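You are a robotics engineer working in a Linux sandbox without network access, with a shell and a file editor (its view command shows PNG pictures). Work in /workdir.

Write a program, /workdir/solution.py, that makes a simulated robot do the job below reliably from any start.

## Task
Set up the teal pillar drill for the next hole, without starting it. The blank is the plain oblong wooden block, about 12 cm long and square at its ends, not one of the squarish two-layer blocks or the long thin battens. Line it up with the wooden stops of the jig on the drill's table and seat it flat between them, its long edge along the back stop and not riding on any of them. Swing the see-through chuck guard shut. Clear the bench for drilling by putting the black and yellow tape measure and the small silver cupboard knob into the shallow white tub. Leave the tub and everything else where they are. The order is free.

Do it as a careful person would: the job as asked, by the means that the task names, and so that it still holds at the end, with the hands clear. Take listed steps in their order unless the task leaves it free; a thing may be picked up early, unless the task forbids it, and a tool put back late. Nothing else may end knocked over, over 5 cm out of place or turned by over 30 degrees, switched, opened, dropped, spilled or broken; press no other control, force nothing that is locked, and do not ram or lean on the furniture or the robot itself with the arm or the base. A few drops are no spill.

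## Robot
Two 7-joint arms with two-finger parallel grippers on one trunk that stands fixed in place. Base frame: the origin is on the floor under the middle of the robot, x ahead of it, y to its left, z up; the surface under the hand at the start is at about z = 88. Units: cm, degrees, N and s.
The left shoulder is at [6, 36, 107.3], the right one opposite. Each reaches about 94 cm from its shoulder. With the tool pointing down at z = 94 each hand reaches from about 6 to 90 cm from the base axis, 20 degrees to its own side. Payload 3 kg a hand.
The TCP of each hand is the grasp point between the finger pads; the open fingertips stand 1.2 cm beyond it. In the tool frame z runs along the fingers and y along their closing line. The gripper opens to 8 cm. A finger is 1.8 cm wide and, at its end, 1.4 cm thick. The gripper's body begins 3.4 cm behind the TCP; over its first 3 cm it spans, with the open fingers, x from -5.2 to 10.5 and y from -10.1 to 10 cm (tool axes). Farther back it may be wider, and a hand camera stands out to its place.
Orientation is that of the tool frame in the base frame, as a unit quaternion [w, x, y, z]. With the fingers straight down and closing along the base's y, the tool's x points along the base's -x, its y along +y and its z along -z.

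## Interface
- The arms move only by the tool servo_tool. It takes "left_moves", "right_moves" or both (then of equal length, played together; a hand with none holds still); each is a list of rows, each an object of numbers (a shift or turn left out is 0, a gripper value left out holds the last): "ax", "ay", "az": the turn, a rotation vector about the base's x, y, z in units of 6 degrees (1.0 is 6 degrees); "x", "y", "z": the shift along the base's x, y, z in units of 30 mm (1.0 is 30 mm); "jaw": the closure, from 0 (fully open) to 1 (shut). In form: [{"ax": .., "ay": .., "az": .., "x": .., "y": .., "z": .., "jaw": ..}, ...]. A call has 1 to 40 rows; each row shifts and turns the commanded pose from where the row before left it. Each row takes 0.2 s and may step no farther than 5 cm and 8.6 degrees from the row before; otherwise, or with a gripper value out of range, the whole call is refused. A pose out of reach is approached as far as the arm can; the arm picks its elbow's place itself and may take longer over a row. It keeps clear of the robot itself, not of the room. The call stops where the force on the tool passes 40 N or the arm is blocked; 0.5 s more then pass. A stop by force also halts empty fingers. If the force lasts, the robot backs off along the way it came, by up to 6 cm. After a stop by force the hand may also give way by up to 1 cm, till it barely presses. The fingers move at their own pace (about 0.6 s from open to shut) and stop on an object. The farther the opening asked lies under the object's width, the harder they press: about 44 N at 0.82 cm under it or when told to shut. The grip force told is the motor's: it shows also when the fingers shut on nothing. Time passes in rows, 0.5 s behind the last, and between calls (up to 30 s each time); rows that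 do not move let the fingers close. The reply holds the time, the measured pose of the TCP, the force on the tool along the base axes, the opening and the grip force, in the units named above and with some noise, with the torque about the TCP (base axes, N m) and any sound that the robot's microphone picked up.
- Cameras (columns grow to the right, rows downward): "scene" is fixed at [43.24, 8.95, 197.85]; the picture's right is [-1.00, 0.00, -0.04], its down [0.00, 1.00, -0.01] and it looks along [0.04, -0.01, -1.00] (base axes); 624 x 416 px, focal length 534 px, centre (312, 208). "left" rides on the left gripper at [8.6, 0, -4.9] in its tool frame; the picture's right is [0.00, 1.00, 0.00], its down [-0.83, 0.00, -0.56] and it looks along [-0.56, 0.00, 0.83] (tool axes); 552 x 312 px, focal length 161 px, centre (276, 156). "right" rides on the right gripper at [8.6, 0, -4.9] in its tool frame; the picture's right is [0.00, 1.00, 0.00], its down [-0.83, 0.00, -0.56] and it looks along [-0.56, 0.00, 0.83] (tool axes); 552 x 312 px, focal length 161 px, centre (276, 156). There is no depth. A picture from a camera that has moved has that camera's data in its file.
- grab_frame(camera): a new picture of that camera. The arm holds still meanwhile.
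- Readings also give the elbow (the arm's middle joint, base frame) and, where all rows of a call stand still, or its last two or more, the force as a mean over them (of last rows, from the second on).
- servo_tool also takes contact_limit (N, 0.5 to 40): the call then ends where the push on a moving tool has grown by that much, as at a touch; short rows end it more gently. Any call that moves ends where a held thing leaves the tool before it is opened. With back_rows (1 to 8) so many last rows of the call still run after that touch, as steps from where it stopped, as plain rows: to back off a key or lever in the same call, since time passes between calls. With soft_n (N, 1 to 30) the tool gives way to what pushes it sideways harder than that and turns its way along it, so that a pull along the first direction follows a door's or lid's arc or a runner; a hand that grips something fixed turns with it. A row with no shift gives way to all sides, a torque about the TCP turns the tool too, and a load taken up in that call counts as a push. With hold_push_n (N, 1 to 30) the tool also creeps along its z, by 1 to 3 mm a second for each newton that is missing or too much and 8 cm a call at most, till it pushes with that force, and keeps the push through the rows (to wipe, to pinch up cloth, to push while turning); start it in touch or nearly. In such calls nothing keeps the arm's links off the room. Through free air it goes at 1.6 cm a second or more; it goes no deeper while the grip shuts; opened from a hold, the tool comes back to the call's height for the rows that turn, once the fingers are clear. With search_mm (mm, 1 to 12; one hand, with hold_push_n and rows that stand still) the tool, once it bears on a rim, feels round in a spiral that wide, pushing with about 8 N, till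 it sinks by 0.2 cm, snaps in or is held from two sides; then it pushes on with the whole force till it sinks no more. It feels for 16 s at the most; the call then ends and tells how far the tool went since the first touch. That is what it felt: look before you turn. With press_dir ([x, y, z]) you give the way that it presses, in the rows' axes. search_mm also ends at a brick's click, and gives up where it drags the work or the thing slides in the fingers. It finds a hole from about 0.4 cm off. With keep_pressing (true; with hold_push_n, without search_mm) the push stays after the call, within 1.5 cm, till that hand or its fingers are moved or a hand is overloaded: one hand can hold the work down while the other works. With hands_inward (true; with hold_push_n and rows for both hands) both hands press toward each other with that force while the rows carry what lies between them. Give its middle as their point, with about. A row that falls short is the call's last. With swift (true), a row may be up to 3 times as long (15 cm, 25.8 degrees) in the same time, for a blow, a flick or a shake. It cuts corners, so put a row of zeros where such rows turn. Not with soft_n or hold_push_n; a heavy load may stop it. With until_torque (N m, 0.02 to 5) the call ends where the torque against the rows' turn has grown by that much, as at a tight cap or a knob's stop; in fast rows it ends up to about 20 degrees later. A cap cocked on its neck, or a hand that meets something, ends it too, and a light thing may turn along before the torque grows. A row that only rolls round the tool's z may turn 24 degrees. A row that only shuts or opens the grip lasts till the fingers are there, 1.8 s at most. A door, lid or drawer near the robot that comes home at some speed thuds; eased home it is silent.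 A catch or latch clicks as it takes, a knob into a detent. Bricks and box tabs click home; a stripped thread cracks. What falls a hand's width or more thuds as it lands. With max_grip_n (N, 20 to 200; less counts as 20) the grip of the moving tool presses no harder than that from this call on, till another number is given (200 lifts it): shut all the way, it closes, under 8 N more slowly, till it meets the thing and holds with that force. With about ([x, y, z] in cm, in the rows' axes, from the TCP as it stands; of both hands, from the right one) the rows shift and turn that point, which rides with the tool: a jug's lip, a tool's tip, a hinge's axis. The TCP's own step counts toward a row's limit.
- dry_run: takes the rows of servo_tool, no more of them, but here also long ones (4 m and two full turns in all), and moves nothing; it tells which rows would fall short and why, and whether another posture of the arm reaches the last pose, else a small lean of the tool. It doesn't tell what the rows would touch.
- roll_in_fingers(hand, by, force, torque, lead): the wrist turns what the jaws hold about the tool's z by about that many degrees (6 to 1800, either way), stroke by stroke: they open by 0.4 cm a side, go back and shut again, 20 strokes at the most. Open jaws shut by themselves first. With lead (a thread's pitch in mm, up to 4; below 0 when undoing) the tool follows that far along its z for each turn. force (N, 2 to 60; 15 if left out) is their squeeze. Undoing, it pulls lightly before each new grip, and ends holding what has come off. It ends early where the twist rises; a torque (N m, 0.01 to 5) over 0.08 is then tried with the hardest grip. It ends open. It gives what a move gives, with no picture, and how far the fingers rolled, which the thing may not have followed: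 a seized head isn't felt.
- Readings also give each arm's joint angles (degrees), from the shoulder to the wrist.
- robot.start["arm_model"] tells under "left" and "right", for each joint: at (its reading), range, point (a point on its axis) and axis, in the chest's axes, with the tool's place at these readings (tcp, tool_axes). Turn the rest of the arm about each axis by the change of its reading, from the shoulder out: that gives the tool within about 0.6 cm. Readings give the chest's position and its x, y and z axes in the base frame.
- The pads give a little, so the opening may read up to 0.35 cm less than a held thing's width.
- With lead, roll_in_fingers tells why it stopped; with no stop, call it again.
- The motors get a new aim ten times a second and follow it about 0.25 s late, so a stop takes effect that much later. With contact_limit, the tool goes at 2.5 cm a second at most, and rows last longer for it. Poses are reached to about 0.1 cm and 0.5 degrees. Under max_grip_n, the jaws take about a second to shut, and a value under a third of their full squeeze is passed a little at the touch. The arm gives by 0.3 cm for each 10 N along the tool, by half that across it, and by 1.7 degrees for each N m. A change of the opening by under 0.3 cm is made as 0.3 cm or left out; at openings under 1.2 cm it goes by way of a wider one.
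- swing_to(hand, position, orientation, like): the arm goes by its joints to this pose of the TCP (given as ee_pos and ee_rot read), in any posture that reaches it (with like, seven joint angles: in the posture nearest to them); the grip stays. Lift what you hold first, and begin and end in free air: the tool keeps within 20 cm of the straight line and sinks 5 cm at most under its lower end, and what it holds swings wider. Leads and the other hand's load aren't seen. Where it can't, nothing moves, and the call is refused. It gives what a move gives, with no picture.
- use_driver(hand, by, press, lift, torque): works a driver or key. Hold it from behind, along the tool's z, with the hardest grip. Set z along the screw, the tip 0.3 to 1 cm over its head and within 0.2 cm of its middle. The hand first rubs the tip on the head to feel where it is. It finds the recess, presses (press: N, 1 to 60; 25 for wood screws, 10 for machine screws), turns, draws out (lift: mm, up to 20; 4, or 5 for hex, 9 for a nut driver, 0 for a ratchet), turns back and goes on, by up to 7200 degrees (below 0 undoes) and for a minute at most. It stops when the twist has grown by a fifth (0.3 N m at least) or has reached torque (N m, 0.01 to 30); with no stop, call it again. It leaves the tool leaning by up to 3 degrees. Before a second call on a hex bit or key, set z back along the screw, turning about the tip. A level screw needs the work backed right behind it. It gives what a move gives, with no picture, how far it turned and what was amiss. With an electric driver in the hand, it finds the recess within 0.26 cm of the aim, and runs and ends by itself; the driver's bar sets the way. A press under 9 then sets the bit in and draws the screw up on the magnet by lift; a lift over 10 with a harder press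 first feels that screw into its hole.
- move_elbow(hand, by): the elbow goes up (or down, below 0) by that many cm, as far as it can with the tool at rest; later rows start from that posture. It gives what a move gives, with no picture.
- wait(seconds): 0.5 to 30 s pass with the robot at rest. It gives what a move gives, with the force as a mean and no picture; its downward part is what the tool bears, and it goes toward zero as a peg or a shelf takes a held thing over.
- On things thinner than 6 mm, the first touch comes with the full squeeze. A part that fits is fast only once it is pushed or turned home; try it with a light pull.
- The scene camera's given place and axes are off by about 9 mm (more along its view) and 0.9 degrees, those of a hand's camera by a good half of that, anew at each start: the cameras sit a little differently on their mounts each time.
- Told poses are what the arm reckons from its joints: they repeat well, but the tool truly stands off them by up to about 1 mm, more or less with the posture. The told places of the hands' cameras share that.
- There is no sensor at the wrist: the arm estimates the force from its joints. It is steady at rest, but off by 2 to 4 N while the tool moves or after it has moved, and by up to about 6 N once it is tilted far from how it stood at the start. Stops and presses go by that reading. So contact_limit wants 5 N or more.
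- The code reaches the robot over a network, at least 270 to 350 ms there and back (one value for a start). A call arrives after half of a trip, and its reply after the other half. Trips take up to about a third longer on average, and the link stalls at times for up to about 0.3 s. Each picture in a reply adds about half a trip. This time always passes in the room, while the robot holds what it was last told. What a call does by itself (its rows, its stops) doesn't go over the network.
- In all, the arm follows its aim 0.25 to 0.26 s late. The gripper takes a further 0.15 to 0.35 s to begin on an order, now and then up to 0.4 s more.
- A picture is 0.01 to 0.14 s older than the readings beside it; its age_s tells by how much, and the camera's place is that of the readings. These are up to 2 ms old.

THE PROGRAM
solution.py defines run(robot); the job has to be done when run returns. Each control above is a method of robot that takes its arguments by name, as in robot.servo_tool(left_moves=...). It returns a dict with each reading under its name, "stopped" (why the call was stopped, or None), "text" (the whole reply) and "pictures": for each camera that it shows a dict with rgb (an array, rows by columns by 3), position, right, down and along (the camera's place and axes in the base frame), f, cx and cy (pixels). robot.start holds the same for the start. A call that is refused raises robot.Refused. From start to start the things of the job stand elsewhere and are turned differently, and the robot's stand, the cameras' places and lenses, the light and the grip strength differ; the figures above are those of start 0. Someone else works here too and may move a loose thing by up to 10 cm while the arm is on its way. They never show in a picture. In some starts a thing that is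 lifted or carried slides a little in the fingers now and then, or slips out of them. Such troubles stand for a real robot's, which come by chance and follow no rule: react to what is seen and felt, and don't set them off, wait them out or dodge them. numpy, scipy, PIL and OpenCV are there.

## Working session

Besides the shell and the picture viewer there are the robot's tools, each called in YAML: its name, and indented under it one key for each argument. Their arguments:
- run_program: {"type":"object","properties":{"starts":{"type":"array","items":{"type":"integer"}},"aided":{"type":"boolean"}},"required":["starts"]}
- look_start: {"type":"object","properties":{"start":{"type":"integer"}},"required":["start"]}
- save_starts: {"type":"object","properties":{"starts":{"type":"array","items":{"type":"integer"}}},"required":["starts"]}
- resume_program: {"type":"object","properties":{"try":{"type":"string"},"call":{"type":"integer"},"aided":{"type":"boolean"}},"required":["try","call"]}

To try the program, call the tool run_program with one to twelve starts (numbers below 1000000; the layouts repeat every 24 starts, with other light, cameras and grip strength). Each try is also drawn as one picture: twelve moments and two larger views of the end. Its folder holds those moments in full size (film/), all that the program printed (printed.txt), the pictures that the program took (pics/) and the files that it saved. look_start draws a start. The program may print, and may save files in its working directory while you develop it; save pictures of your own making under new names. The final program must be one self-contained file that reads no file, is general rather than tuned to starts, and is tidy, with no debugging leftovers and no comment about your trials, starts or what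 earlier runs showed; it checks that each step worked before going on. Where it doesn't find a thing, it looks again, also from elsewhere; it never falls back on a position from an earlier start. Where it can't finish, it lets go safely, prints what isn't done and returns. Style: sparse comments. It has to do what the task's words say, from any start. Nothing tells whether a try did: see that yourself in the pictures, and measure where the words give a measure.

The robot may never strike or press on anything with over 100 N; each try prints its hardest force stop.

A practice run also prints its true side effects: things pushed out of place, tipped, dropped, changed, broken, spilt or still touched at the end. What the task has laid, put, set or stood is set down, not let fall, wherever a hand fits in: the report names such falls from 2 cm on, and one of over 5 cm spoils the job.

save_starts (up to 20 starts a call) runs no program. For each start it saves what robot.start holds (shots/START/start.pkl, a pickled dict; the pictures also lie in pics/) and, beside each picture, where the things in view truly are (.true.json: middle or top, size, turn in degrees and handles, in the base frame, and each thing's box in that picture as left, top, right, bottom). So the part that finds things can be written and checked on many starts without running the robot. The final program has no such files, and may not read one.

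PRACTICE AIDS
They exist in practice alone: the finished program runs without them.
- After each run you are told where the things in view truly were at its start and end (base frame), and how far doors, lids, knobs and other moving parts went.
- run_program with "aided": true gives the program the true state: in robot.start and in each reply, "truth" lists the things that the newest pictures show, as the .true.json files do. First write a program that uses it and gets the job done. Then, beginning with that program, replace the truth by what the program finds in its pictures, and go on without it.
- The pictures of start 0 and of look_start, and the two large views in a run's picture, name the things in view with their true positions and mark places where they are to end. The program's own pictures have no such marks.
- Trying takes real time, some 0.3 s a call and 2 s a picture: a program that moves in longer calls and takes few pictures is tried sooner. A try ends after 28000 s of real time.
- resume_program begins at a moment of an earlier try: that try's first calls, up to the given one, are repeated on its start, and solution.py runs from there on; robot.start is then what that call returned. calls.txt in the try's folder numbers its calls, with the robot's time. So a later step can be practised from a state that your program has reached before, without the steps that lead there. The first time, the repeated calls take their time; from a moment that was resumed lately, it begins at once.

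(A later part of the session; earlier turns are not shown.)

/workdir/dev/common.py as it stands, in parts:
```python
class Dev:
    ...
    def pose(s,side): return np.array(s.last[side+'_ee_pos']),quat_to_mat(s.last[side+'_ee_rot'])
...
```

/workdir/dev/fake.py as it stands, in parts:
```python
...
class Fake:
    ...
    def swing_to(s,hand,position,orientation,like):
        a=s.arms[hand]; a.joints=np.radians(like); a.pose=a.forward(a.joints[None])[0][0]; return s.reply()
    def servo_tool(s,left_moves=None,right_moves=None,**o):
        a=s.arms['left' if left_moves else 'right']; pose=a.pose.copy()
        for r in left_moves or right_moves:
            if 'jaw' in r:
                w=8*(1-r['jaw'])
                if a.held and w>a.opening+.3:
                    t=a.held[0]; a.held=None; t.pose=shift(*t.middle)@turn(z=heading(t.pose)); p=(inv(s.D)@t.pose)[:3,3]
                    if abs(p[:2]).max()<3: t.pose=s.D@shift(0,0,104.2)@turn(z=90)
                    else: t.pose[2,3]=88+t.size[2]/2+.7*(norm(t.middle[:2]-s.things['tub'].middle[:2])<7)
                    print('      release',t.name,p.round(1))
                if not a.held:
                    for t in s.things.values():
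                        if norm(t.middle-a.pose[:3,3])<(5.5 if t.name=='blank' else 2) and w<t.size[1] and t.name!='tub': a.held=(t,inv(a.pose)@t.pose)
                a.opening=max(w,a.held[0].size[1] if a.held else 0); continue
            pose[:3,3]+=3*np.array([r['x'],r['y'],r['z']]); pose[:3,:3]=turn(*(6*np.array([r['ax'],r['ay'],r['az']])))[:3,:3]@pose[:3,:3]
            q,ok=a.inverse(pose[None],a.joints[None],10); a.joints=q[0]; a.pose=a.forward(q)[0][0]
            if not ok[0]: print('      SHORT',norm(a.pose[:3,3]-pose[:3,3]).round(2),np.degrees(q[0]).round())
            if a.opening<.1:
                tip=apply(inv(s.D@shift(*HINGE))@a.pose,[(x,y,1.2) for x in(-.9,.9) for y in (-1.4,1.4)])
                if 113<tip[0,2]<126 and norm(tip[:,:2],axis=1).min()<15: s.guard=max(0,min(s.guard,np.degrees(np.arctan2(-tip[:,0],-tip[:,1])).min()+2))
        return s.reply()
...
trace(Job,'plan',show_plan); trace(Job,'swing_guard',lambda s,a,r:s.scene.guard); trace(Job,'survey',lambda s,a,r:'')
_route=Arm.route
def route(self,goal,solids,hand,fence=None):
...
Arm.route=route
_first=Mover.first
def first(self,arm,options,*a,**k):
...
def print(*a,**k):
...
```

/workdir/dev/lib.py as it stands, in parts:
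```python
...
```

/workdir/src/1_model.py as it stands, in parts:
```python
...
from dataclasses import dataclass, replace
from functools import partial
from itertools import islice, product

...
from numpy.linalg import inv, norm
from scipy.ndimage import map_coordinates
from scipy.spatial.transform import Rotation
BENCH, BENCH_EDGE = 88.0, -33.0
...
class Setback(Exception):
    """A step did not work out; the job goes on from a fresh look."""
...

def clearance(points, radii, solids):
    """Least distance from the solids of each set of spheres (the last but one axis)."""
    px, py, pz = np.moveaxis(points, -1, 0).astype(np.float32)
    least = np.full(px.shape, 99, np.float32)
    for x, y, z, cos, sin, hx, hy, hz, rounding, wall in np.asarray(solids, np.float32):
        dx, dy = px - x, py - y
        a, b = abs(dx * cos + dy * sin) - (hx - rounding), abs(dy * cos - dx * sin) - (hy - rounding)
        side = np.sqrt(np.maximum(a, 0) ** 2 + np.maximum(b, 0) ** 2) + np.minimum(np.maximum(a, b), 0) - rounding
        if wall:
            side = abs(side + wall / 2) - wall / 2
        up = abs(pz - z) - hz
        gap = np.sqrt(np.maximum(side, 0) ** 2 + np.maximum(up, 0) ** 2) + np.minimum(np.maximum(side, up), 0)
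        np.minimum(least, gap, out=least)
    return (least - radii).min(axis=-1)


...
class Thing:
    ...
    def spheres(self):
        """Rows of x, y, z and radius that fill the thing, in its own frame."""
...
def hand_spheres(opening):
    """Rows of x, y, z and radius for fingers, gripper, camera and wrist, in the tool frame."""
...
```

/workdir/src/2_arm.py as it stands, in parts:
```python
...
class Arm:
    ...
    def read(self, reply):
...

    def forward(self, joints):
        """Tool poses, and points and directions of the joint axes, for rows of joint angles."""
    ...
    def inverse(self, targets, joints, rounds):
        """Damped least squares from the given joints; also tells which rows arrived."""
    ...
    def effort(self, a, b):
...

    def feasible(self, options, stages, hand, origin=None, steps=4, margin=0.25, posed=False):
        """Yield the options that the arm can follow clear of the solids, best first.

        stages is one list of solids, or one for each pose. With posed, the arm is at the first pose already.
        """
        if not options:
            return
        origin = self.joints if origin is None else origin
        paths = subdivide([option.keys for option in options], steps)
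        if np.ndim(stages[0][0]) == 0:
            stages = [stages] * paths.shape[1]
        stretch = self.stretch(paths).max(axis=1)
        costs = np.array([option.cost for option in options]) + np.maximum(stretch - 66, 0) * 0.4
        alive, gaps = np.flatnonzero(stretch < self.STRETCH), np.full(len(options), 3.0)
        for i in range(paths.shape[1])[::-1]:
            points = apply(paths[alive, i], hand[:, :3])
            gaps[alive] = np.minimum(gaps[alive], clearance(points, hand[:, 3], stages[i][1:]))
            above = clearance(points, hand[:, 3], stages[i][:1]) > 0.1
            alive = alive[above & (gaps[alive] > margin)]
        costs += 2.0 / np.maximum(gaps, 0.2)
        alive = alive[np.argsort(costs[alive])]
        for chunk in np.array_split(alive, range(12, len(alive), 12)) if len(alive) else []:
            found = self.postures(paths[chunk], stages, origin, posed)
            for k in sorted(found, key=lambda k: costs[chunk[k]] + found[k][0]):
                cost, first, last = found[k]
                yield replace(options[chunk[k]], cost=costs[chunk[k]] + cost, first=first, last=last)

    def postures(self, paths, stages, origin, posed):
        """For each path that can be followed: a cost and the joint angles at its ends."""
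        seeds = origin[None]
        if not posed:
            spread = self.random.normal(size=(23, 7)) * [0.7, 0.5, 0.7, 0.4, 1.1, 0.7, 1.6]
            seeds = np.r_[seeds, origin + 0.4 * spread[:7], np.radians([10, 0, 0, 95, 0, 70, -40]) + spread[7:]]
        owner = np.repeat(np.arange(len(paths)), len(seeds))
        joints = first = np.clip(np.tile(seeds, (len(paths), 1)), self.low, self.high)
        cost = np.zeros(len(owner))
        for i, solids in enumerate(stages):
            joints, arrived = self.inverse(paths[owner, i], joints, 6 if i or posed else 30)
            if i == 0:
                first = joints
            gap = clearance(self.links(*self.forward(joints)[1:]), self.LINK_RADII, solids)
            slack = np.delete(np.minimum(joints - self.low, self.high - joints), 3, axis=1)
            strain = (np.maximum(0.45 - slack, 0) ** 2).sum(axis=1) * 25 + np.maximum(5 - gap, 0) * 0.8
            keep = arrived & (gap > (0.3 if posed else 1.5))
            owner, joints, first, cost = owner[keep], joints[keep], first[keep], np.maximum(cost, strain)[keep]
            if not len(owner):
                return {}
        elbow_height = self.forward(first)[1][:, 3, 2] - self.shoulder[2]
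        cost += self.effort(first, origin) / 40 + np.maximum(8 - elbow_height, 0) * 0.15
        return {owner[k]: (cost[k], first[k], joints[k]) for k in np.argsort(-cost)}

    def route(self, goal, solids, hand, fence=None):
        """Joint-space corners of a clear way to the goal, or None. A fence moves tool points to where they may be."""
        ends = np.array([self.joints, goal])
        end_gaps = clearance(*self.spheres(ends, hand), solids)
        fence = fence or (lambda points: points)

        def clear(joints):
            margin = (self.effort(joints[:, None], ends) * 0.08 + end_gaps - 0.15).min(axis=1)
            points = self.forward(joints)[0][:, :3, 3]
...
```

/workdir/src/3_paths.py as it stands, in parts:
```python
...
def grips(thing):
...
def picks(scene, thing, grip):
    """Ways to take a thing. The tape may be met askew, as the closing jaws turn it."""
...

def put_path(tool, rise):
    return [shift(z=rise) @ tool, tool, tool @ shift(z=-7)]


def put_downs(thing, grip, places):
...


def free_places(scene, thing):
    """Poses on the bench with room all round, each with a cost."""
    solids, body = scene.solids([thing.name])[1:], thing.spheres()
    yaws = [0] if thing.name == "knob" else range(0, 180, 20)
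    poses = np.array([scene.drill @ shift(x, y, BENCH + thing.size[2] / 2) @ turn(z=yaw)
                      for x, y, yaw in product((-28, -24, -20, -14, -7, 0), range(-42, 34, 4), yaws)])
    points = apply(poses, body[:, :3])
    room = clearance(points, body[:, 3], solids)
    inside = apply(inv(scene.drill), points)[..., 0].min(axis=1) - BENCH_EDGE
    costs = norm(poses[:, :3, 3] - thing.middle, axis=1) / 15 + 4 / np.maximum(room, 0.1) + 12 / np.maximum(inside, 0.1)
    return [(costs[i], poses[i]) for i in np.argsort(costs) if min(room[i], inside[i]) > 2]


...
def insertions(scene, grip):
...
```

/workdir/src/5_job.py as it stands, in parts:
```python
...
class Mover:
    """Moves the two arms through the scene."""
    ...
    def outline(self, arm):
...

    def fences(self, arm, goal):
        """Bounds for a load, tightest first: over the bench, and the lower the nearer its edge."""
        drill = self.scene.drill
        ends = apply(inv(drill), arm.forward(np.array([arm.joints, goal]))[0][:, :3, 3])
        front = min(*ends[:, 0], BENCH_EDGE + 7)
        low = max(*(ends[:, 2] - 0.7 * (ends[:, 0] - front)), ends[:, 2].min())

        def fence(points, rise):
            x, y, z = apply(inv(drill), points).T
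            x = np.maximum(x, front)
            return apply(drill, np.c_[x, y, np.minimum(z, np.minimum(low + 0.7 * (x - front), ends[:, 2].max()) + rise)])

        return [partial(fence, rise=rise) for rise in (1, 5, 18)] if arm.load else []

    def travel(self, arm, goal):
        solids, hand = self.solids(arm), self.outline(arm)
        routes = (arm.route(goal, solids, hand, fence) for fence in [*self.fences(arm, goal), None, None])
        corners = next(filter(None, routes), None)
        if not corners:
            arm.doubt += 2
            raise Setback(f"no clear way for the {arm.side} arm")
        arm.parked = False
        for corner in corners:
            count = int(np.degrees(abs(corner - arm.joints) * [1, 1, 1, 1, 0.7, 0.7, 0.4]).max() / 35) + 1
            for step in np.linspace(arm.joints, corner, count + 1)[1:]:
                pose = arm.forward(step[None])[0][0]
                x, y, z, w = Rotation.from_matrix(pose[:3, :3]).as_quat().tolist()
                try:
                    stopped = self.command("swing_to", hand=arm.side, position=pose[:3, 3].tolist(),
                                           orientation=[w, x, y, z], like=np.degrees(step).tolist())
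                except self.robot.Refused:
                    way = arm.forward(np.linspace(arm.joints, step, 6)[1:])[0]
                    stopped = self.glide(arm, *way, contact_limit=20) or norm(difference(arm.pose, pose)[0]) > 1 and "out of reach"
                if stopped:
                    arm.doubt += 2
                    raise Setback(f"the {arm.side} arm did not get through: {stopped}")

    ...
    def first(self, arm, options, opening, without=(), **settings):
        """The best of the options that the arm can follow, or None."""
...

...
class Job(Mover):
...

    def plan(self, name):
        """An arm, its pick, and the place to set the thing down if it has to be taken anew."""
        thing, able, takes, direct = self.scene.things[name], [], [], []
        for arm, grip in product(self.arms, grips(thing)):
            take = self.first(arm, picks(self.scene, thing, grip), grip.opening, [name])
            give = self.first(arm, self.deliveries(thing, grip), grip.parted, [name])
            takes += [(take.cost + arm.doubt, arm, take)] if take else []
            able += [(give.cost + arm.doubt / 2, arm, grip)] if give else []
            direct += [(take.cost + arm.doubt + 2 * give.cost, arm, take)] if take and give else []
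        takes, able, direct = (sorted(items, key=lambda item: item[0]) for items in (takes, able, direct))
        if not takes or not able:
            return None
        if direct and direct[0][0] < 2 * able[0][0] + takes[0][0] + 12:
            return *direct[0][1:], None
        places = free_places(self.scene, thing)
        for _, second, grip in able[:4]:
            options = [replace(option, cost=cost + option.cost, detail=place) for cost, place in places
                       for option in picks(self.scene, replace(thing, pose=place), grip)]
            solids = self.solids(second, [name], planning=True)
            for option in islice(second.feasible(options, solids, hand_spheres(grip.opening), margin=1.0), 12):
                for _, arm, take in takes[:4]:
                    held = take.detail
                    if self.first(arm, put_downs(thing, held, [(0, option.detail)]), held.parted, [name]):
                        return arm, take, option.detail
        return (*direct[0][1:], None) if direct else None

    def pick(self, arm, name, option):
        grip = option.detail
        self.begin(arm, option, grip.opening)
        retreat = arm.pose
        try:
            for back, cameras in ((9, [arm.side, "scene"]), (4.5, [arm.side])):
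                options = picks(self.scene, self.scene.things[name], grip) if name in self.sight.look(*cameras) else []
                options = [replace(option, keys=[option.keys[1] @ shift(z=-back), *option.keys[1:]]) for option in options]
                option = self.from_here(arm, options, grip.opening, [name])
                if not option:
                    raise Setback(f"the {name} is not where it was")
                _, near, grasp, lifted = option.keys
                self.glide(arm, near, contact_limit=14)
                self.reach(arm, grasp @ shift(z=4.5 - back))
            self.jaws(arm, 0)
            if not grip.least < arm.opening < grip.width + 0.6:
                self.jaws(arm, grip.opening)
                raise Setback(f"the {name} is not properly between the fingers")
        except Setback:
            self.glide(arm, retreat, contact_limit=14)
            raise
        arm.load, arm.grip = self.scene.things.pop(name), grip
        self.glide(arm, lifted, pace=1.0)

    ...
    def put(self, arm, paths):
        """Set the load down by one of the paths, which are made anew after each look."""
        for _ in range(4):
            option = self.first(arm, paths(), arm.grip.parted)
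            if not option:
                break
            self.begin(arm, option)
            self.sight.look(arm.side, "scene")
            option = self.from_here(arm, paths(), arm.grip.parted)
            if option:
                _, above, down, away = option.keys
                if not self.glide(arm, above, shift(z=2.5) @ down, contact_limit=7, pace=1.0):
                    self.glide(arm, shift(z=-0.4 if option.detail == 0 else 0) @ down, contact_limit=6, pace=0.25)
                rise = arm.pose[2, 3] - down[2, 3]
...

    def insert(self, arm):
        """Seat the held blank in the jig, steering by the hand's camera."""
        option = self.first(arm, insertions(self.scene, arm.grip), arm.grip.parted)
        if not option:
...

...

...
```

```bash
cd /workdir; python - <<'E'
p='/workdir/src/2_arm.py'; s=open(p).read()
s=s[:s.index("    def route(")].rstrip()+'''


class Route:
    """Finds a way through free air from the arm's joints to the goal's."""

    def __init__(self, arm, goal, solids, hand):
        self.arm, self.solids, self.hand = arm, solids, hand
        self.ends = np.array([arm.joints, goal])
        self.end_gaps = clearance(*arm.spheres(self.ends, hand), solids)

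    def margin(self, joints):
        return np.minimum((self.arm.effort(joints[:, None], self.ends) * 0.06 + self.end_gaps - 0.15).min(axis=1), 1.8)

    def clear(self, joints):
        return clearance(*self.arm.spheres(joints, self.hand), self.solids) > self.margin(joints)

    def advance(self, a, b):
        """The farthest clear point from a towards b, and whether that is b."""
        line = np.linspace(a, b, int(self.arm.effort(a, b) / 1.5) + 2)
        for i in range(1, len(line), 24):
            good = self.clear(line[i:i + 24])
            if not good.all():
                return line[max(i + good.argmin() - 3, 0)], False
        return b, True

    def search(self, count=2500):
        """Corners of a clear way, by two random trees that grow towards each other; None if they don't meet."""
        arm, random, (start, goal) = self.arm, self.arm.random, self.ends
        if self.advance(start, goal)[1]:
            return [start, goal]
        line = start + random.uniform(-0.3, 1.3, (count, 1)).clip(0, 1) * (goal - start)
        spread = random.uniform(0.1, 1, (count, 1)) * np.linspace(0.4, 2.0, count)[:, None]
        samples = np.clip(line + random.normal(size=(count, 7)) * spread, arm.low, arm.high)
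        poses, points = arm.forward(samples)[0], arm.forward(line)[0][:, :3, 3]
        inward = (arm.shoulder - points) * [1, 1, 0] * random.uniform(-0.1, 0.4, (count, 1))
        poses[:, :3, 3] = points + inward + (random.normal(size=(count, 3)) * 10 + [0, 0, 10]) * spread
        samples = arm.inverse(poses, samples, 4)[0]
        trees = [[[start]], [[goal]]]
        for i, target in enumerate(samples[self.clear(samples)]):
            ways = {}
            for k in (i % 2, 1 - i % 2):
                near = trees[k][arm.effort(np.array([way[-1] for way in trees[k]]), target).argmin()]
                target, arrived = self.advance(near[-1], target)
                ways[k] = near + [target]
                trees[k].append(ways[k])
            if arrived:
                return ways[0] + ways[1][-2::-1]

    def dense(self, way):
        lengths = np.r_[0, np.cumsum(self.arm.effort(np.array(way[1:]), way[:-1]))]
        stations = np.linspace(0, lengths[-1], int(np.clip(lengths[-1] / 3.5, 6, 70)))
        return np.transpose([np.interp(stations, lengths, angles) for angles in np.transpose(way)])

    def corners(self, path):
        """Few points of the path that keep its shape and stay clear, or None."""
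        line = np.linspace(path[0], path[-1], len(path))
        error = norm(np.subtract(*(self.arm.forward(joints)[0][:, :3, 3] for joints in (line, path))), axis=1)
        if error.max() < 2.0 and self.advance(path[0], path[-1])[1]:
            return [path[0], path[-1]]
        if len(path) > 2:
            split = np.clip(error.argmax(), 1, len(path) - 2)
            head = self.corners(path[:split + 1])
            tail = head and self.corners(path[split:])
            return tail and head + tail[1:]

    def improve(self, way, risk):
        """Bend a clear way to be short, roomy and low in risk (rows of penalties for tool poses); also gives its cost."""
        arm = self.arm

        def penalties(joints):
            gaps = sphere_gaps(*arm.spheres(joints, self.hand), self.solids)
            slack = np.minimum(joints - arm.low, arm.high - joints)
            return np.c_[4 * np.maximum(self.margin(joints)[:, None] + 0.9 - gaps, 0), 15 * np.maximum(0.12 - slack, 0),
                         risk(arm.forward(joints)[0])]

        path = self.dense(way)
        for _ in range(6):
            path = self.dense(path)
            steps = np.diff(np.eye(len(path)), axis=0)
            stiffness = np.kron(steps.T @ steps, np.diag(arm.LEVERS ** 2.0)) * 0.5
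            for _ in range(5):
                values = penalties((path + 0.004 * np.eye(8, 7, -1)[:, None]).reshape(-1, 7)).reshape(8, len(path), -1)
                slopes = ((values[1:] - values[0]) / 0.004).transpose(1, 0, 2)
                matrix = stiffness + block_diag(*(slopes @ slopes.transpose(0, 2, 1) + 0.01 * np.diag(arm.LEVERS ** 2.0)))
                pull = stiffness @ path.ravel() + (slopes @ values[0, :, :, None]).ravel()
                step = np.linalg.solve(matrix[7:-7, 7:-7], pull[7:-7]).reshape(-1, 7)
                path[1:-1] = np.clip(path[1:-1] - step * min(0.8, 5 / arm.effort(step, 0).max()), arm.low, arm.high)
            way = self.corners(path) or way
        path = self.dense(way)
        poses = arm.forward(path)[0]
        stride = norm(np.gradient(poses[:, :3, 3], axis=0), axis=1) + 0.1 * arm.effort(np.gradient(path, axis=0), 0)
        return way, stride @ (0.3 + norm(risk(poses), axis=1))


'''
s=s.replace("margin=0.25, posed=False):","margin=0.25, posed=False, haul=1.0):").replace("self.postures(paths[chunk], stages, origin, posed)","self.postures(paths[chunk], stages, origin, posed, haul)").replace("def postures(self, paths, stages, origin, posed):","def postures(self, paths, stages, origin, posed, haul):").replace("self.effort(first, origin) / 40","haul * self.effort(first, origin) / 40")
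s=s.replace("""With posed, the arm is at the first pose already.
""","""With posed, the arm is at the first pose already.
        haul weighs the way between the origin's joints and the path.
""")
open(p,'w').write(s)
p='/workdir/src/1_model.py'; s=open(p).read()
s=s.replace('''def clearance(points, radii, solids):
    """Least distance from the solids of each set of spheres (the last but one axis)."""
''','''def sphere_gaps(points, radii, solids):
''').replace('''    return (least - radii).min(axis=-1)
''','''    return least - radii


def clearance(points, radii, solids):
    """Least distance from the solids of each set of spheres."""
    return sphere_gaps(points, radii, solids).min(axis=-1)
''').replace("from functools import partial\n","").replace("from scipy.ndimage","from scipy.linalg import block_diag\nfrom scipy.ndimage")
open(p,'w').write(s)
p='/workdir/src/5_job.py'; s=open(p).read()
a=s.index("    def fences("); b=s.index("        arm.parked = False")
s=s[:a]+'''    def risk(self, arm, poses):
        """A load should travel level, low and away from the bench's edge."""
        if not arm.load:
            return np.zeros((len(poses), 1))
        load = inv(self.scene.drill) @ poses @ inv(arm.grip.pose)
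        x, _, z = load[:, :3, 3].T
        height, inside = z - BENCH - arm.load.size[2] / 2, x - BENCH_EDGE
        return np.c_[0.08 * height, 0.35 * np.maximum(3 + 0.9 * height - inside, 0), np.maximum(5 - inside, 0), 2 * load[:, :2, 2]]

    def travel(self, arm, goal):
        route = Route(arm, goal, self.solids(arm), self.outline(arm))
        ways = []
        for _ in range(4):
            way = route.search()
            if way:
                ways.append(route.improve(way, lambda poses: self.risk(arm, poses)) if arm.load or len(way) > 2 else (way, 0))
                if len(way) == 2 or ways[-1][1] < 120:
                    break
        if not ways:
            arm.doubt += 2
            raise Setback(f"no clear way for the {arm.side} arm")
'''+s[b:].replace("for corner in corners:","for corner in min(ways, key=lambda way: way[1])[0][1:]:")
a=s.index("    def plan("); b=s.index("    def pick(")
s=s[:a]+'''    def plan(self, name):
        """An arm, its pick, and the place to set the thing down if it has to be taken anew."""
        thing, takes, gives, plans = self.scene.things[name], [], [], []
        for arm, grip in product(self.arms, grips(thing)):
            deliveries = self.deliveries(thing, grip)
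            give = self.first(arm, deliveries, grip.parted, [name], origin=arm.rest, haul=0.3)
            options = picks(self.scene, thing, grip)
            if give and name == "blank":
                take = self.first(arm, options, grip.opening, [name], origin=give.first, haul=2.5)
            else:
                take = self.first(arm, options, grip.opening, [name], origin=arm.rest, haul=0.3)
            takes += [(take.cost + arm.doubt, arm, take)] if take else []
            gives += [(give.cost + arm.doubt, arm, grip, give)] if give else []
            if take and give and name != "blank":
                give = self.first(arm, nearest(deliveries, take.keys[-1]), grip.parted, [name], origin=take.last, haul=2.5)
            if take and give:
                plans.append((take.cost + give.cost + arm.doubt, arm, take, None))
        takes, gives = (sorted(items, key=lambda item: item[0]) for items in (takes, gives))
        if takes and (not plans or name == "blank"):
            plans += [plan for _, *give in gives[:2] for plan in islice(self.relays(thing, takes[:6], *give), 6)]
        return min(plans, key=lambda plan: plan[0])[1:] if plans else None

    def relays(self, thing, takes, second, grip, give):
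        """Plans that set the thing down where the second arm can take it with the grip that delivers it."""
        options = [replace(option, cost=cost + option.cost, detail=place) for cost, place in free_places(self.scene, thing)
                   for option in picks(self.scene, replace(thing, pose=place), grip) if option.cost == grip.cost]
        solids = self.solids(second, [thing.name], planning=True)
        retakes = second.feasible(nearest(options, give.keys[0]), solids, hand_spheres(grip.opening),
                                  origin=give.first, margin=1.0, haul=2.5)
        for retake in islice(retakes, 24):
            plans = []
            for cost, arm, take in takes:
                options = put_downs(thing, take.detail, [(0, retake.detail)])
                put = self.first(arm, options, take.detail.parted, [thing.name], origin=take.last, haul=2.0)
                plans += [(cost + put.cost + retake.cost + give.cost + second.doubt, arm, take, retake.detail)] if put else []
            if plans:
                yield min(plans, key=lambda plan: plan[0])

'''+s[b:]
s=s.replace("option = self.first(arm, paths(), arm.grip.parted)\n","option = self.first(arm, nearest(paths(), arm.pose), arm.grip.parted, haul=2.5)\n")
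s=s.replace("option = self.first(arm, insertions(self.scene, arm.grip), arm.grip.parted)","option = self.first(arm, insertions(self.scene, arm.grip), arm.grip.parted, haul=2.0)")
open(p,'w').write(s)
p='/workdir/src/3_paths.py'; s=open(p).read()
s=s.replace('''def put_path(''','''def nearest(options, pose):
    """The options, with a cost for how far their paths begin from a pose."""
    starts = np.array([option.keys[0] for option in options]).reshape(-1, 4, 4)
    turns = np.degrees(np.arccos(np.clip(((starts[:, :3, :3] * pose[:3, :3]).sum(axis=(1, 2)) - 1) / 2, -1, 1)))
    costs = norm(starts[:, :3, 3] - pose[:3, 3], axis=1) / 25 + turns / 60
    return [replace(option, cost=option.cost + cost) for option, cost in zip(options, costs)]


def put_path(''')
s=s.replace("axis=1) / 15 + 4 /","axis=1) / 25 + 4 /")
open(p,'w').write(s)
p='/workdir/dev/fake.py'; s=open(p).read()
a=s.index("_route=Arm.route"); b=s.index("_first=Mover.first")
s=s[:a]+'''_travel=Mover.travel
def travel(self,arm,goal):
    t=time.time(); self.robot.trail=[arm.joints]; _travel(self,arm,goal)
    if arm.load:
        q=np.concatenate([np.linspace(a,b,12) for a,b in zip(self.robot.trail,self.robot.trail[1:])]); L=inv(self.scene.drill)@arm.forward(q)[0]@inv(arm.grip.pose); p=L[:,:3,3]
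        ds=norm(np.gradient(p,axis=0),axis=1); h=p[:,2]-88-arm.load.size[2]/2; ins=p[:,0]+33
        print(f'      carry {arm.load.name} {arm.side} n {len(self.robot.trail)-1} len {ds.sum():.0f} hmax {h.max():.0f} umin {p[:,0].min():.0f} risky {ds[ins<0.6*h].sum():.0f} tilt {np.degrees(np.arccos(L[:,2,2].clip(-1,1))).max():.0f} {time.time()-t:.0f}s')
Mover.travel=travel
'''+s[b:]
s=s.replace("a=s.arms[hand]; a.joints=np.radians(like);","a=s.arms[hand]; a.joints=np.radians(like); s.trail.append(a.joints);")
s=s.replace("s.guard=max(0,min(s.guard,np.degrees(np.arctan2(-tip[:,0],-tip[:,1])).min()+2))","s.guard=max(0,min(s.guard,np.degrees(np.arctan2(-tip[:,0],-tip[:,1])).min()+(2 if norm(tip[:,:2],axis=1).mean()<11 else -13)))")
open(p,'w').write(s)
E
export OMP_NUM_THREADS=1; (timeout 570 python dev/fake.py 0 2 14 3 12 13 > /tmp/a.txt 2>&1 &  timeout 570 python dev/fake.py 4 15 16 17 21 5 > /tmp/b.txt 2>&1; wait); cat /tmp/a.txt /tmp/b.txt | grep -v -E 'release|survey|set up|swing_g'
```

```text
== start 0
   plan blank right cost 0.8 grip [3.  0.  0.6] tilt 0 relay (array([-20., -22.]), 160) 6.4s
      carry blank right n 1 len 5 hmax 4 umin -20 risky 0 tilt 0 0s
   plan blank left cost 6.2 grip [-4.3  0.   1. ] tilt 59 relay None 7.4s
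       left Insertion(side=1, roll=0, front=6) 8.1
      carry blank left n 11 len 84 hmax 17 umin -25 risky 0 tilt 51 1s
   plan knob right cost 3.0 grip [0.  0.  0.2] tilt 15 relay None 4.1s
      carry knob right n 5 len 56 hmax 9 umin -29 risky 0 tilt 10 1s
   plan tape right cost 7.7 grip [0.8 0.  1.1] tilt -35 relay None 4.6s
      carry tape right n 5 len 38 hmax 9 umin -23 risky 0 tilt 5 0s
  calls 134 33s
== start 2
   plan blank left cost 1.4 grip [0.  0.  0.6] tilt 0 relay (array([-24., -18.]), 100) 6.3s
      carry blank left n 1 len 12 hmax 4 umin -24 risky 0 tilt 1 0s
   plan blank left cost 2.9 grip [-4.3  0.   1. ] tilt 59 relay None 6.5s
       left Insertion(side=-1, roll=0, front=6) 3.4
      carry blank left n 5 len 28 hmax 17 umin -25 risky 0 tilt 7 1s
   plan knob left cost 4.8 grip [0.  0.  0.3] tilt -30 relay None 2.6s
      carry knob left n 7 len 48 hmax 10 umin -24 risky 0 tilt 24 1s
   plan tape left cost 7.2 grip [0.5 0.  1.3] tilt -20 relay None 2.3s
      carry tape left n 3 len 37 hmax 9 umin -20 risky 0 tilt 3 0s
  calls 109 31s
== start 14
   plan blank left cost 0.6 grip [3.  0.  0.6] tilt 0 relay (array([-20.,  22.]), 140) 6.1s
      carry blank left n 12 len 68 hmax 15 umin -26 risky 15 tilt 10 9s
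   plan blank left cost 3.6 grip [-4.3  0.   1. ] tilt 59 relay None 6.3s
       left Insertion(side=1, roll=0, front=6) 5.6
      carry blank left n 4 len 26 hmax 17 umin -20 risky 0 tilt 5 1s
   plan knob left cost 6.6 grip [0.  0.  0.3] tilt -30 relay None 2.4s
      carry knob left n 17 len 103 hmax 26 umin -36 risky 82 tilt 30 6s
   plan tape left cost 5.0 grip [-0.5  0.   1.3] tilt 20 relay None 2.5s
      carry tape left n 2 len 34 hmax 9 umin -24 risky 0 tilt 2 0s
  calls 134 43s
== start 3
   plan blank right cost 5.8 grip [-4.3  0.   1. ] tilt 59 relay None 5.3s
       right Insertion(side=-1, roll=0, front=6) 6.6
      carry blank right n 6 len 45 hmax 17 umin -27 risky 0 tilt 63 1s
   plan knob right cost 2.0 grip [0.  0.  0.1] tilt 0 relay None 3.2s
      carry knob right n 10 len 61 hmax 9 umin -32 risky 8 tilt 19 1s
   plan tape right cost 2.1 grip [-0.5  0.   1.3] tilt 20 relay None 3.7s
      carry tape right n 3 len 42 hmax 9 umin -25 risky 0 tilt 3 0s
  calls 104 19s
== start 12
   plan blank left cost 1.9 grip [3.  0.  0.6] tilt -25 relay (array([-24.,  10.]), 100) 4.5s
      carry blank left n 7 len 43 hmax 11 umin -30 risky 0 tilt 21 1s
   plan blank left cost 3.8 grip [-4.3  0.   1. ] tilt 59 relay None 5.4s
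       left Insertion(side=1, roll=4, front=6) 11.1
      carry blank left n 3 len 23 hmax 17 umin -24 risky 0 tilt 10 1s
   plan knob right cost 1.9 grip [0.  0.  0.1] tilt 0 relay None 4.0s
      carry knob right n 6 len 42 hmax 9 umin -31 risky 0 tilt 7 0s
   plan tape right cost 2.1 grip [0.5 0.  1.3] tilt -20 relay None 4.5s
      carry tape right n 1 len 35 hmax 9 umin -23 risky 0 tilt 1 0s
  calls 112 26s
== start 13
   plan blank right cost 2.6 grip [-4.3  0.   1. ] tilt 59 relay None 7.6s
       right Insertion(side=-1, roll=8, front=6) 11.3
      carry blank right n 3 len 24 hmax 17 umin -12 risky 0 tilt 8 0s
   plan knob right cost 3.5 grip [0.  0.  0.1] tilt 0 relay None 3.4s
      carry knob right n 9 len 46 hmax 9 umin -32 risky 7 tilt 9 1s
   plan tape right cost 1.2 grip [0.  0.  1.4] tilt 0 relay None 3.8s
      carry tape right n 1 len 42 hmax 9 umin -24 risky 0 tilt 0 0s
  calls 96 22s
== start 4
   plan blank right cost 3.4 grip [-4.6  0.   1. ] tilt 56 relay None 7.6s
       right Insertion(side=-1, roll=8, front=6) 11.7
      carry blank right n 6 len 44 hmax 17 umin -22 risky 0 tilt 13 1s
   plan knob right cost 2.5 grip [0.  0.  0.2] tilt 15 relay None 4.3s
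      carry knob right n 4 len 52 hmax 9 umin -28 risky 0 tilt 6 1s
   plan tape right cost 4.3 grip [0.8 0.  1.1] tilt -35 relay None 4.6s
      carry tape right n 4 len 40 hmax 9 umin -23 risky 0 tilt 7 0s
  calls 104 25s
== start 15
   plan blank right cost 3.8 grip [0.  0.  0.6] tilt -20 relay (array([  0., -26.]), 0) 4.0s
      carry blank right n 1 len 2 hmax 5 umin 0 risky 0 tilt 1 0s
   plan blank left cost 6.1 grip [-4.3  0.   1. ] tilt 59 relay None 6.7s
       left Insertion(side=1, roll=0, front=6) 8.7
      carry blank left n 15 len 117 hmax 17 umin -26 risky 0 tilt 42 10s
   plan knob right cost 1.8 grip [0.  0.  0.1] tilt 0 relay None 4.1s
      carry knob right n 3 len 48 hmax 9 umin -29 risky 0 tilt 14 0s
   plan tape right cost 1.3 grip [0.  0.  1.4] tilt 0 relay None 4.6s
      carry tape right n 1 len 41 hmax 9 umin -23 risky 0 tilt 1 0s
  calls 132 38s
== start 16
   plan blank left cost 14.8 grip [-4.8  0.   1. ] tilt 62 relay None 2.8s
       left Insertion(side=1, roll=0, front=6) 12.0
      carry blank left n 9 len 88 hmax 17 umin -26 risky 0 tilt 49 1s
   plan knob right cost 2.4 grip [0.  0.  0.1] tilt 0 relay None 4.9s
      carry knob right n 4 len 52 hmax 9 umin -30 risky 2 tilt 12 2s
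   plan tape right cost 2.5 grip [-0.5  0.   1.3] tilt 20 relay None 4.9s
      carry tape right n 4 len 36 hmax 9 umin -25 risky 0 tilt 1 0s
  calls 104 23s
== start 17
   plan blank right cost 4.0 grip [0.  0.  0.6] tilt 20 relay (array([-20., -26.]), 120) 3.7s
      carry blank right n 2 len 19 hmax 4 umin -20 risky 0 tilt 2 0s
   plan blank left cost 4.7 grip [-4.3  0.   1. ] tilt 59 relay None 6.7s
       left Insertion(side=1, roll=4, front=6) 11.5
      carry blank left n 10 len 67 hmax 17 umin -30 risky 0 tilt 8 2s
   plan knob left cost 4.3 grip [0.  0.  0.3] tilt -30 relay None 2.1s
      carry knob left n 9 len 63 hmax 10 umin -30 risky 5 tilt 12 1s
   plan tape right cost 4.7 grip [0.5 0.  1.3] tilt -20 relay None 2.8s
      carry tape right n 2 len 47 hmax 9 umin -21 risky 0 tilt 2 0s
  calls 136 26s
== start 21
   plan blank left cost 5.7 grip [-4.3  0.   1. ] tilt 59 relay None 6.0s
       left Insertion(side=1, roll=4, front=6) 12.6
      carry blank left n 12 len 89 hmax 17 umin -26 risky 0 tilt 49 4s
   plan knob right cost 3.2 grip [0.  0.  0.2] tilt 15 relay None 2.9s
      carry knob right n 4 len 42 hmax 9 umin -28 risky 0 tilt 9 0s
   plan tape right cost 2.1 grip [0.5 0.  1.3] tilt -20 relay None 3.4s
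      carry tape right n 5 len 39 hmax 9 umin -21 risky 0 tilt 16 0s
  calls 104 21s
== start 5
   plan blank left cost 6.3 grip [-4.3  0.   1. ] tilt 59 relay None 7.0s
       left Insertion(side=1, roll=0, front=6) 8.7
      carry blank left n 15 len 107 hmax 17 umin -26 risky 0 tilt 47 8s
   plan knob right cost 3.0 grip [0.  0.  0.2] tilt 15 relay None 3.5s
      carry knob right n 3 len 48 hmax 9 umin -31 risky 0 tilt 7 0s
   plan tape right cost 1.4 grip [0.  0.  1.4] tilt 0 relay None 3.9s
      carry tape right n 4 len 47 hmax 9 umin -28 risky 0 tilt 16 0s
  calls 105 28s
```

```bash
cd /workdir && ls -la . src dev runs shots | head -120 && cat build.sh && wc -l src/*.py dev/*.py
```

```text
.:
total 100
drwxr-xr-x 10 agent agent  4096 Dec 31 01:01 .
drwxr-xr-x 22 root  root   4096 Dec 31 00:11 ..
drwxr-xr-x  2 agent agent  4096 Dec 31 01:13 __pycache__
-rwxr-xr-x  1 agent agent   313 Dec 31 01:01 build.sh
drwxr-xr-x  2 agent agent  4096 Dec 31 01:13 dev
drwxr-xr-x  2 agent agent  4096 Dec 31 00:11 pics
drwxr-xr-x  9 agent agent  4096 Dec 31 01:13 runs
drwxr-xr-x 26 agent agent  4096 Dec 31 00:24 shots
-rw-r--r--  1 agent agent 54805 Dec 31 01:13 solution.py
drwxr-xr-x  2 agent agent  4096 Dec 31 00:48 src
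drwxr-xr-x  3 agent agent  4096 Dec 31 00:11 start0
drwxr-xr-x  2 agent agent  4096 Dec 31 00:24 view

dev:
total 92
drwxr-xr-x  2 agent agent 4096 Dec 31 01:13 .
drwxr-xr-x 10 agent agent 4096 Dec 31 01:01 ..
-rw-r--r--  1 agent agent 5095 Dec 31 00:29 ba.py
-rw-r--r--  1 agent agent  952 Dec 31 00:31 common.py
-rw-r--r--  1 agent agent 1508 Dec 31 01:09 exp_grip.py
-rw-r--r--  1 agent agent 1499 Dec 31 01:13 exp_swing.py
-rw-r--r--  1 agent agent 1803 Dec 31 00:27 explore1.py
-rw-r--r--  1 agent agent  743 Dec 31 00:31 explore2.py
-rw-r--r--  1 agent agent 2442 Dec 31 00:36 explore3.py
-rw-r--r--  1 agent agent 5377 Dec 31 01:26 fake.py
-rw-r--r--  1 agent agent 2422 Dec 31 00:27 kin.py
-rw-r--r--  1 agent agent  795 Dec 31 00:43 lib.py
-rw-r--r--  1 agent agent  744 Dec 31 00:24 mont.py
-rw-r--r--  1 agent agent  272 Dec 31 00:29 mount0.npy
-rw-r--r--  1 agent agent 1133 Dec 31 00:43 overlay.py
-rw-r--r--  1 agent agent  697 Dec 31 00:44 overlay2.py
-rw-r--r--  1 agent agent 2270 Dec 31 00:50 stub_sight.py
-rw-r--r--  1 agent agent  583 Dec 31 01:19 t1.py
-rw-r--r--  1 agent agent 1824 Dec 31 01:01 trace.py
-rw-r--r--  1 agent agent  576 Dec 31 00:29 tri.py

runs:
total 36
drwxr-xr-x  9 agent agent 4096 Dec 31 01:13 .
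drwxr-xr-x 10 agent agent 4096 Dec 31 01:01 ..
drwxr-xr-x  4 agent agent 4096 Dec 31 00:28 003_start0
drwxr-xr-x  4 agent agent 4096 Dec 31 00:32 004_start0
drwxr-xr-x  4 agent agent 4096 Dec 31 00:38 005_start0
drwxr-xr-x  4 agent agent 4096 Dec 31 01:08 006_start0
drwxr-xr-x  4 agent agent 4096 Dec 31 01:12 007_start3
drwxr-xr-x  4 agent agent 4096 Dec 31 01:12 007_start5
drwxr-xr-x  4 agent agent 4096 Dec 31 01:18 008_start0

shots:
total 104
drwxr-xr-x 26 agent agent 4096 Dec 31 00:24 .
drwxr-xr-x 10 agent agent 4096 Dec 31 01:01 ..
drwxr-xr-x  3 agent agent 4096 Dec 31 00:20 0
drwxr-xr-x  3 agent agent 4096 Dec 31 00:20 1
drwxr-xr-x  3 agent agent 4096 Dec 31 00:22 10
drwxr-xr-x  3 agent agent 4096 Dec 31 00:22 11
drwxr-xr-x  3 agent agent 4096 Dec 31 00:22 12
drwxr-xr-x  3 agent agent 4096 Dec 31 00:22 13
drwxr-xr-x  3 agent agent 4096 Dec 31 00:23 14
drwxr-xr-x  3 agent agent 4096 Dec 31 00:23 15
drwxr-xr-x  3 agent agent 4096 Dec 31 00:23 16
drwxr-xr-x  3 agent agent 4096 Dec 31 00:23 17
drwxr-xr-x  3 agent agent 4096 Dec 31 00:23 18
drwxr-xr-x  3 agent agent 4096 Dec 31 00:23 19
drwxr-xr-x  3 agent agent 4096 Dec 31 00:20 2
drwxr-xr-x  3 agent agent 4096 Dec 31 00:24 20
drwxr-xr-x  3 agent agent 4096 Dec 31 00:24 21
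drwxr-xr-x  3 agent agent 4096 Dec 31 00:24 22
drwxr-xr-x  3 agent agent 4096 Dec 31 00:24 23
drwxr-xr-x  3 agent agent 4096 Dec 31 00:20 3
drwxr-xr-x  3 agent agent 4096 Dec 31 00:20 4
drwxr-xr-x  3 agent agent 4096 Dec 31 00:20 5
drwxr-xr-x  3 agent agent 4096 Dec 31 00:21 6
drwxr-xr-x  3 agent agent 4096 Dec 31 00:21 7
drwxr-xr-x  3 agent agent 4096 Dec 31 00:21 8
drwxr-xr-x  3 agent agent 4096 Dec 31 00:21 9

src:
total 64
drwxr-xr-x  2 agent agent  4096 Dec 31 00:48 .
drwxr-xr-x 10 agent agent  4096 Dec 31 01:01 ..
-rw-r--r--  1 agent agent  9358 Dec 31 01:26 1_model.py
-rw-r--r--  1 agent agent 13304 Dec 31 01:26 2_arm.py
-rw-r--r--  1 agent agent  7697 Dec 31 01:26 3_paths.py
-rw-r--r--  1 agent agent 19069 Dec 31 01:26 5_job.py
#!/bin/bash
cd /workdir
case $1 in
 stub) cat src/1_model.py src/2_arm.py src/3_paths.py dev/stub_sight.py src/5_job.py dev/trace.py > solution.py;;
 trace) cat src/[0-9]*.py dev/trace.py dev/record.py > solution.py;;
 *) cat src/[0-9]*.py > solution.py;;
esac
python -m py_compile solution.py; wc -l solution.py
  226 src/1_model.py
  240 src/2_arm.py
  159 src/3_paths.py
  381 src/5_job.py
   80 dev/ba.py
   13 dev/common.py
   24 dev/exp_grip.py
   26 dev/exp_swing.py
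   29 dev/explore1.py
   13 dev/explore2.py
   34 dev/explore3.py
   85 dev/fake.py
   45 dev/kin.py
   14 dev/lib.py
   13 dev/mont.py
   19 dev/overlay.py
   13 dev/overlay2.py
   37 dev/stub_sight.py
    6 dev/t1.py
   39 dev/trace.py
   10 dev/tri.py
 1506 total
```

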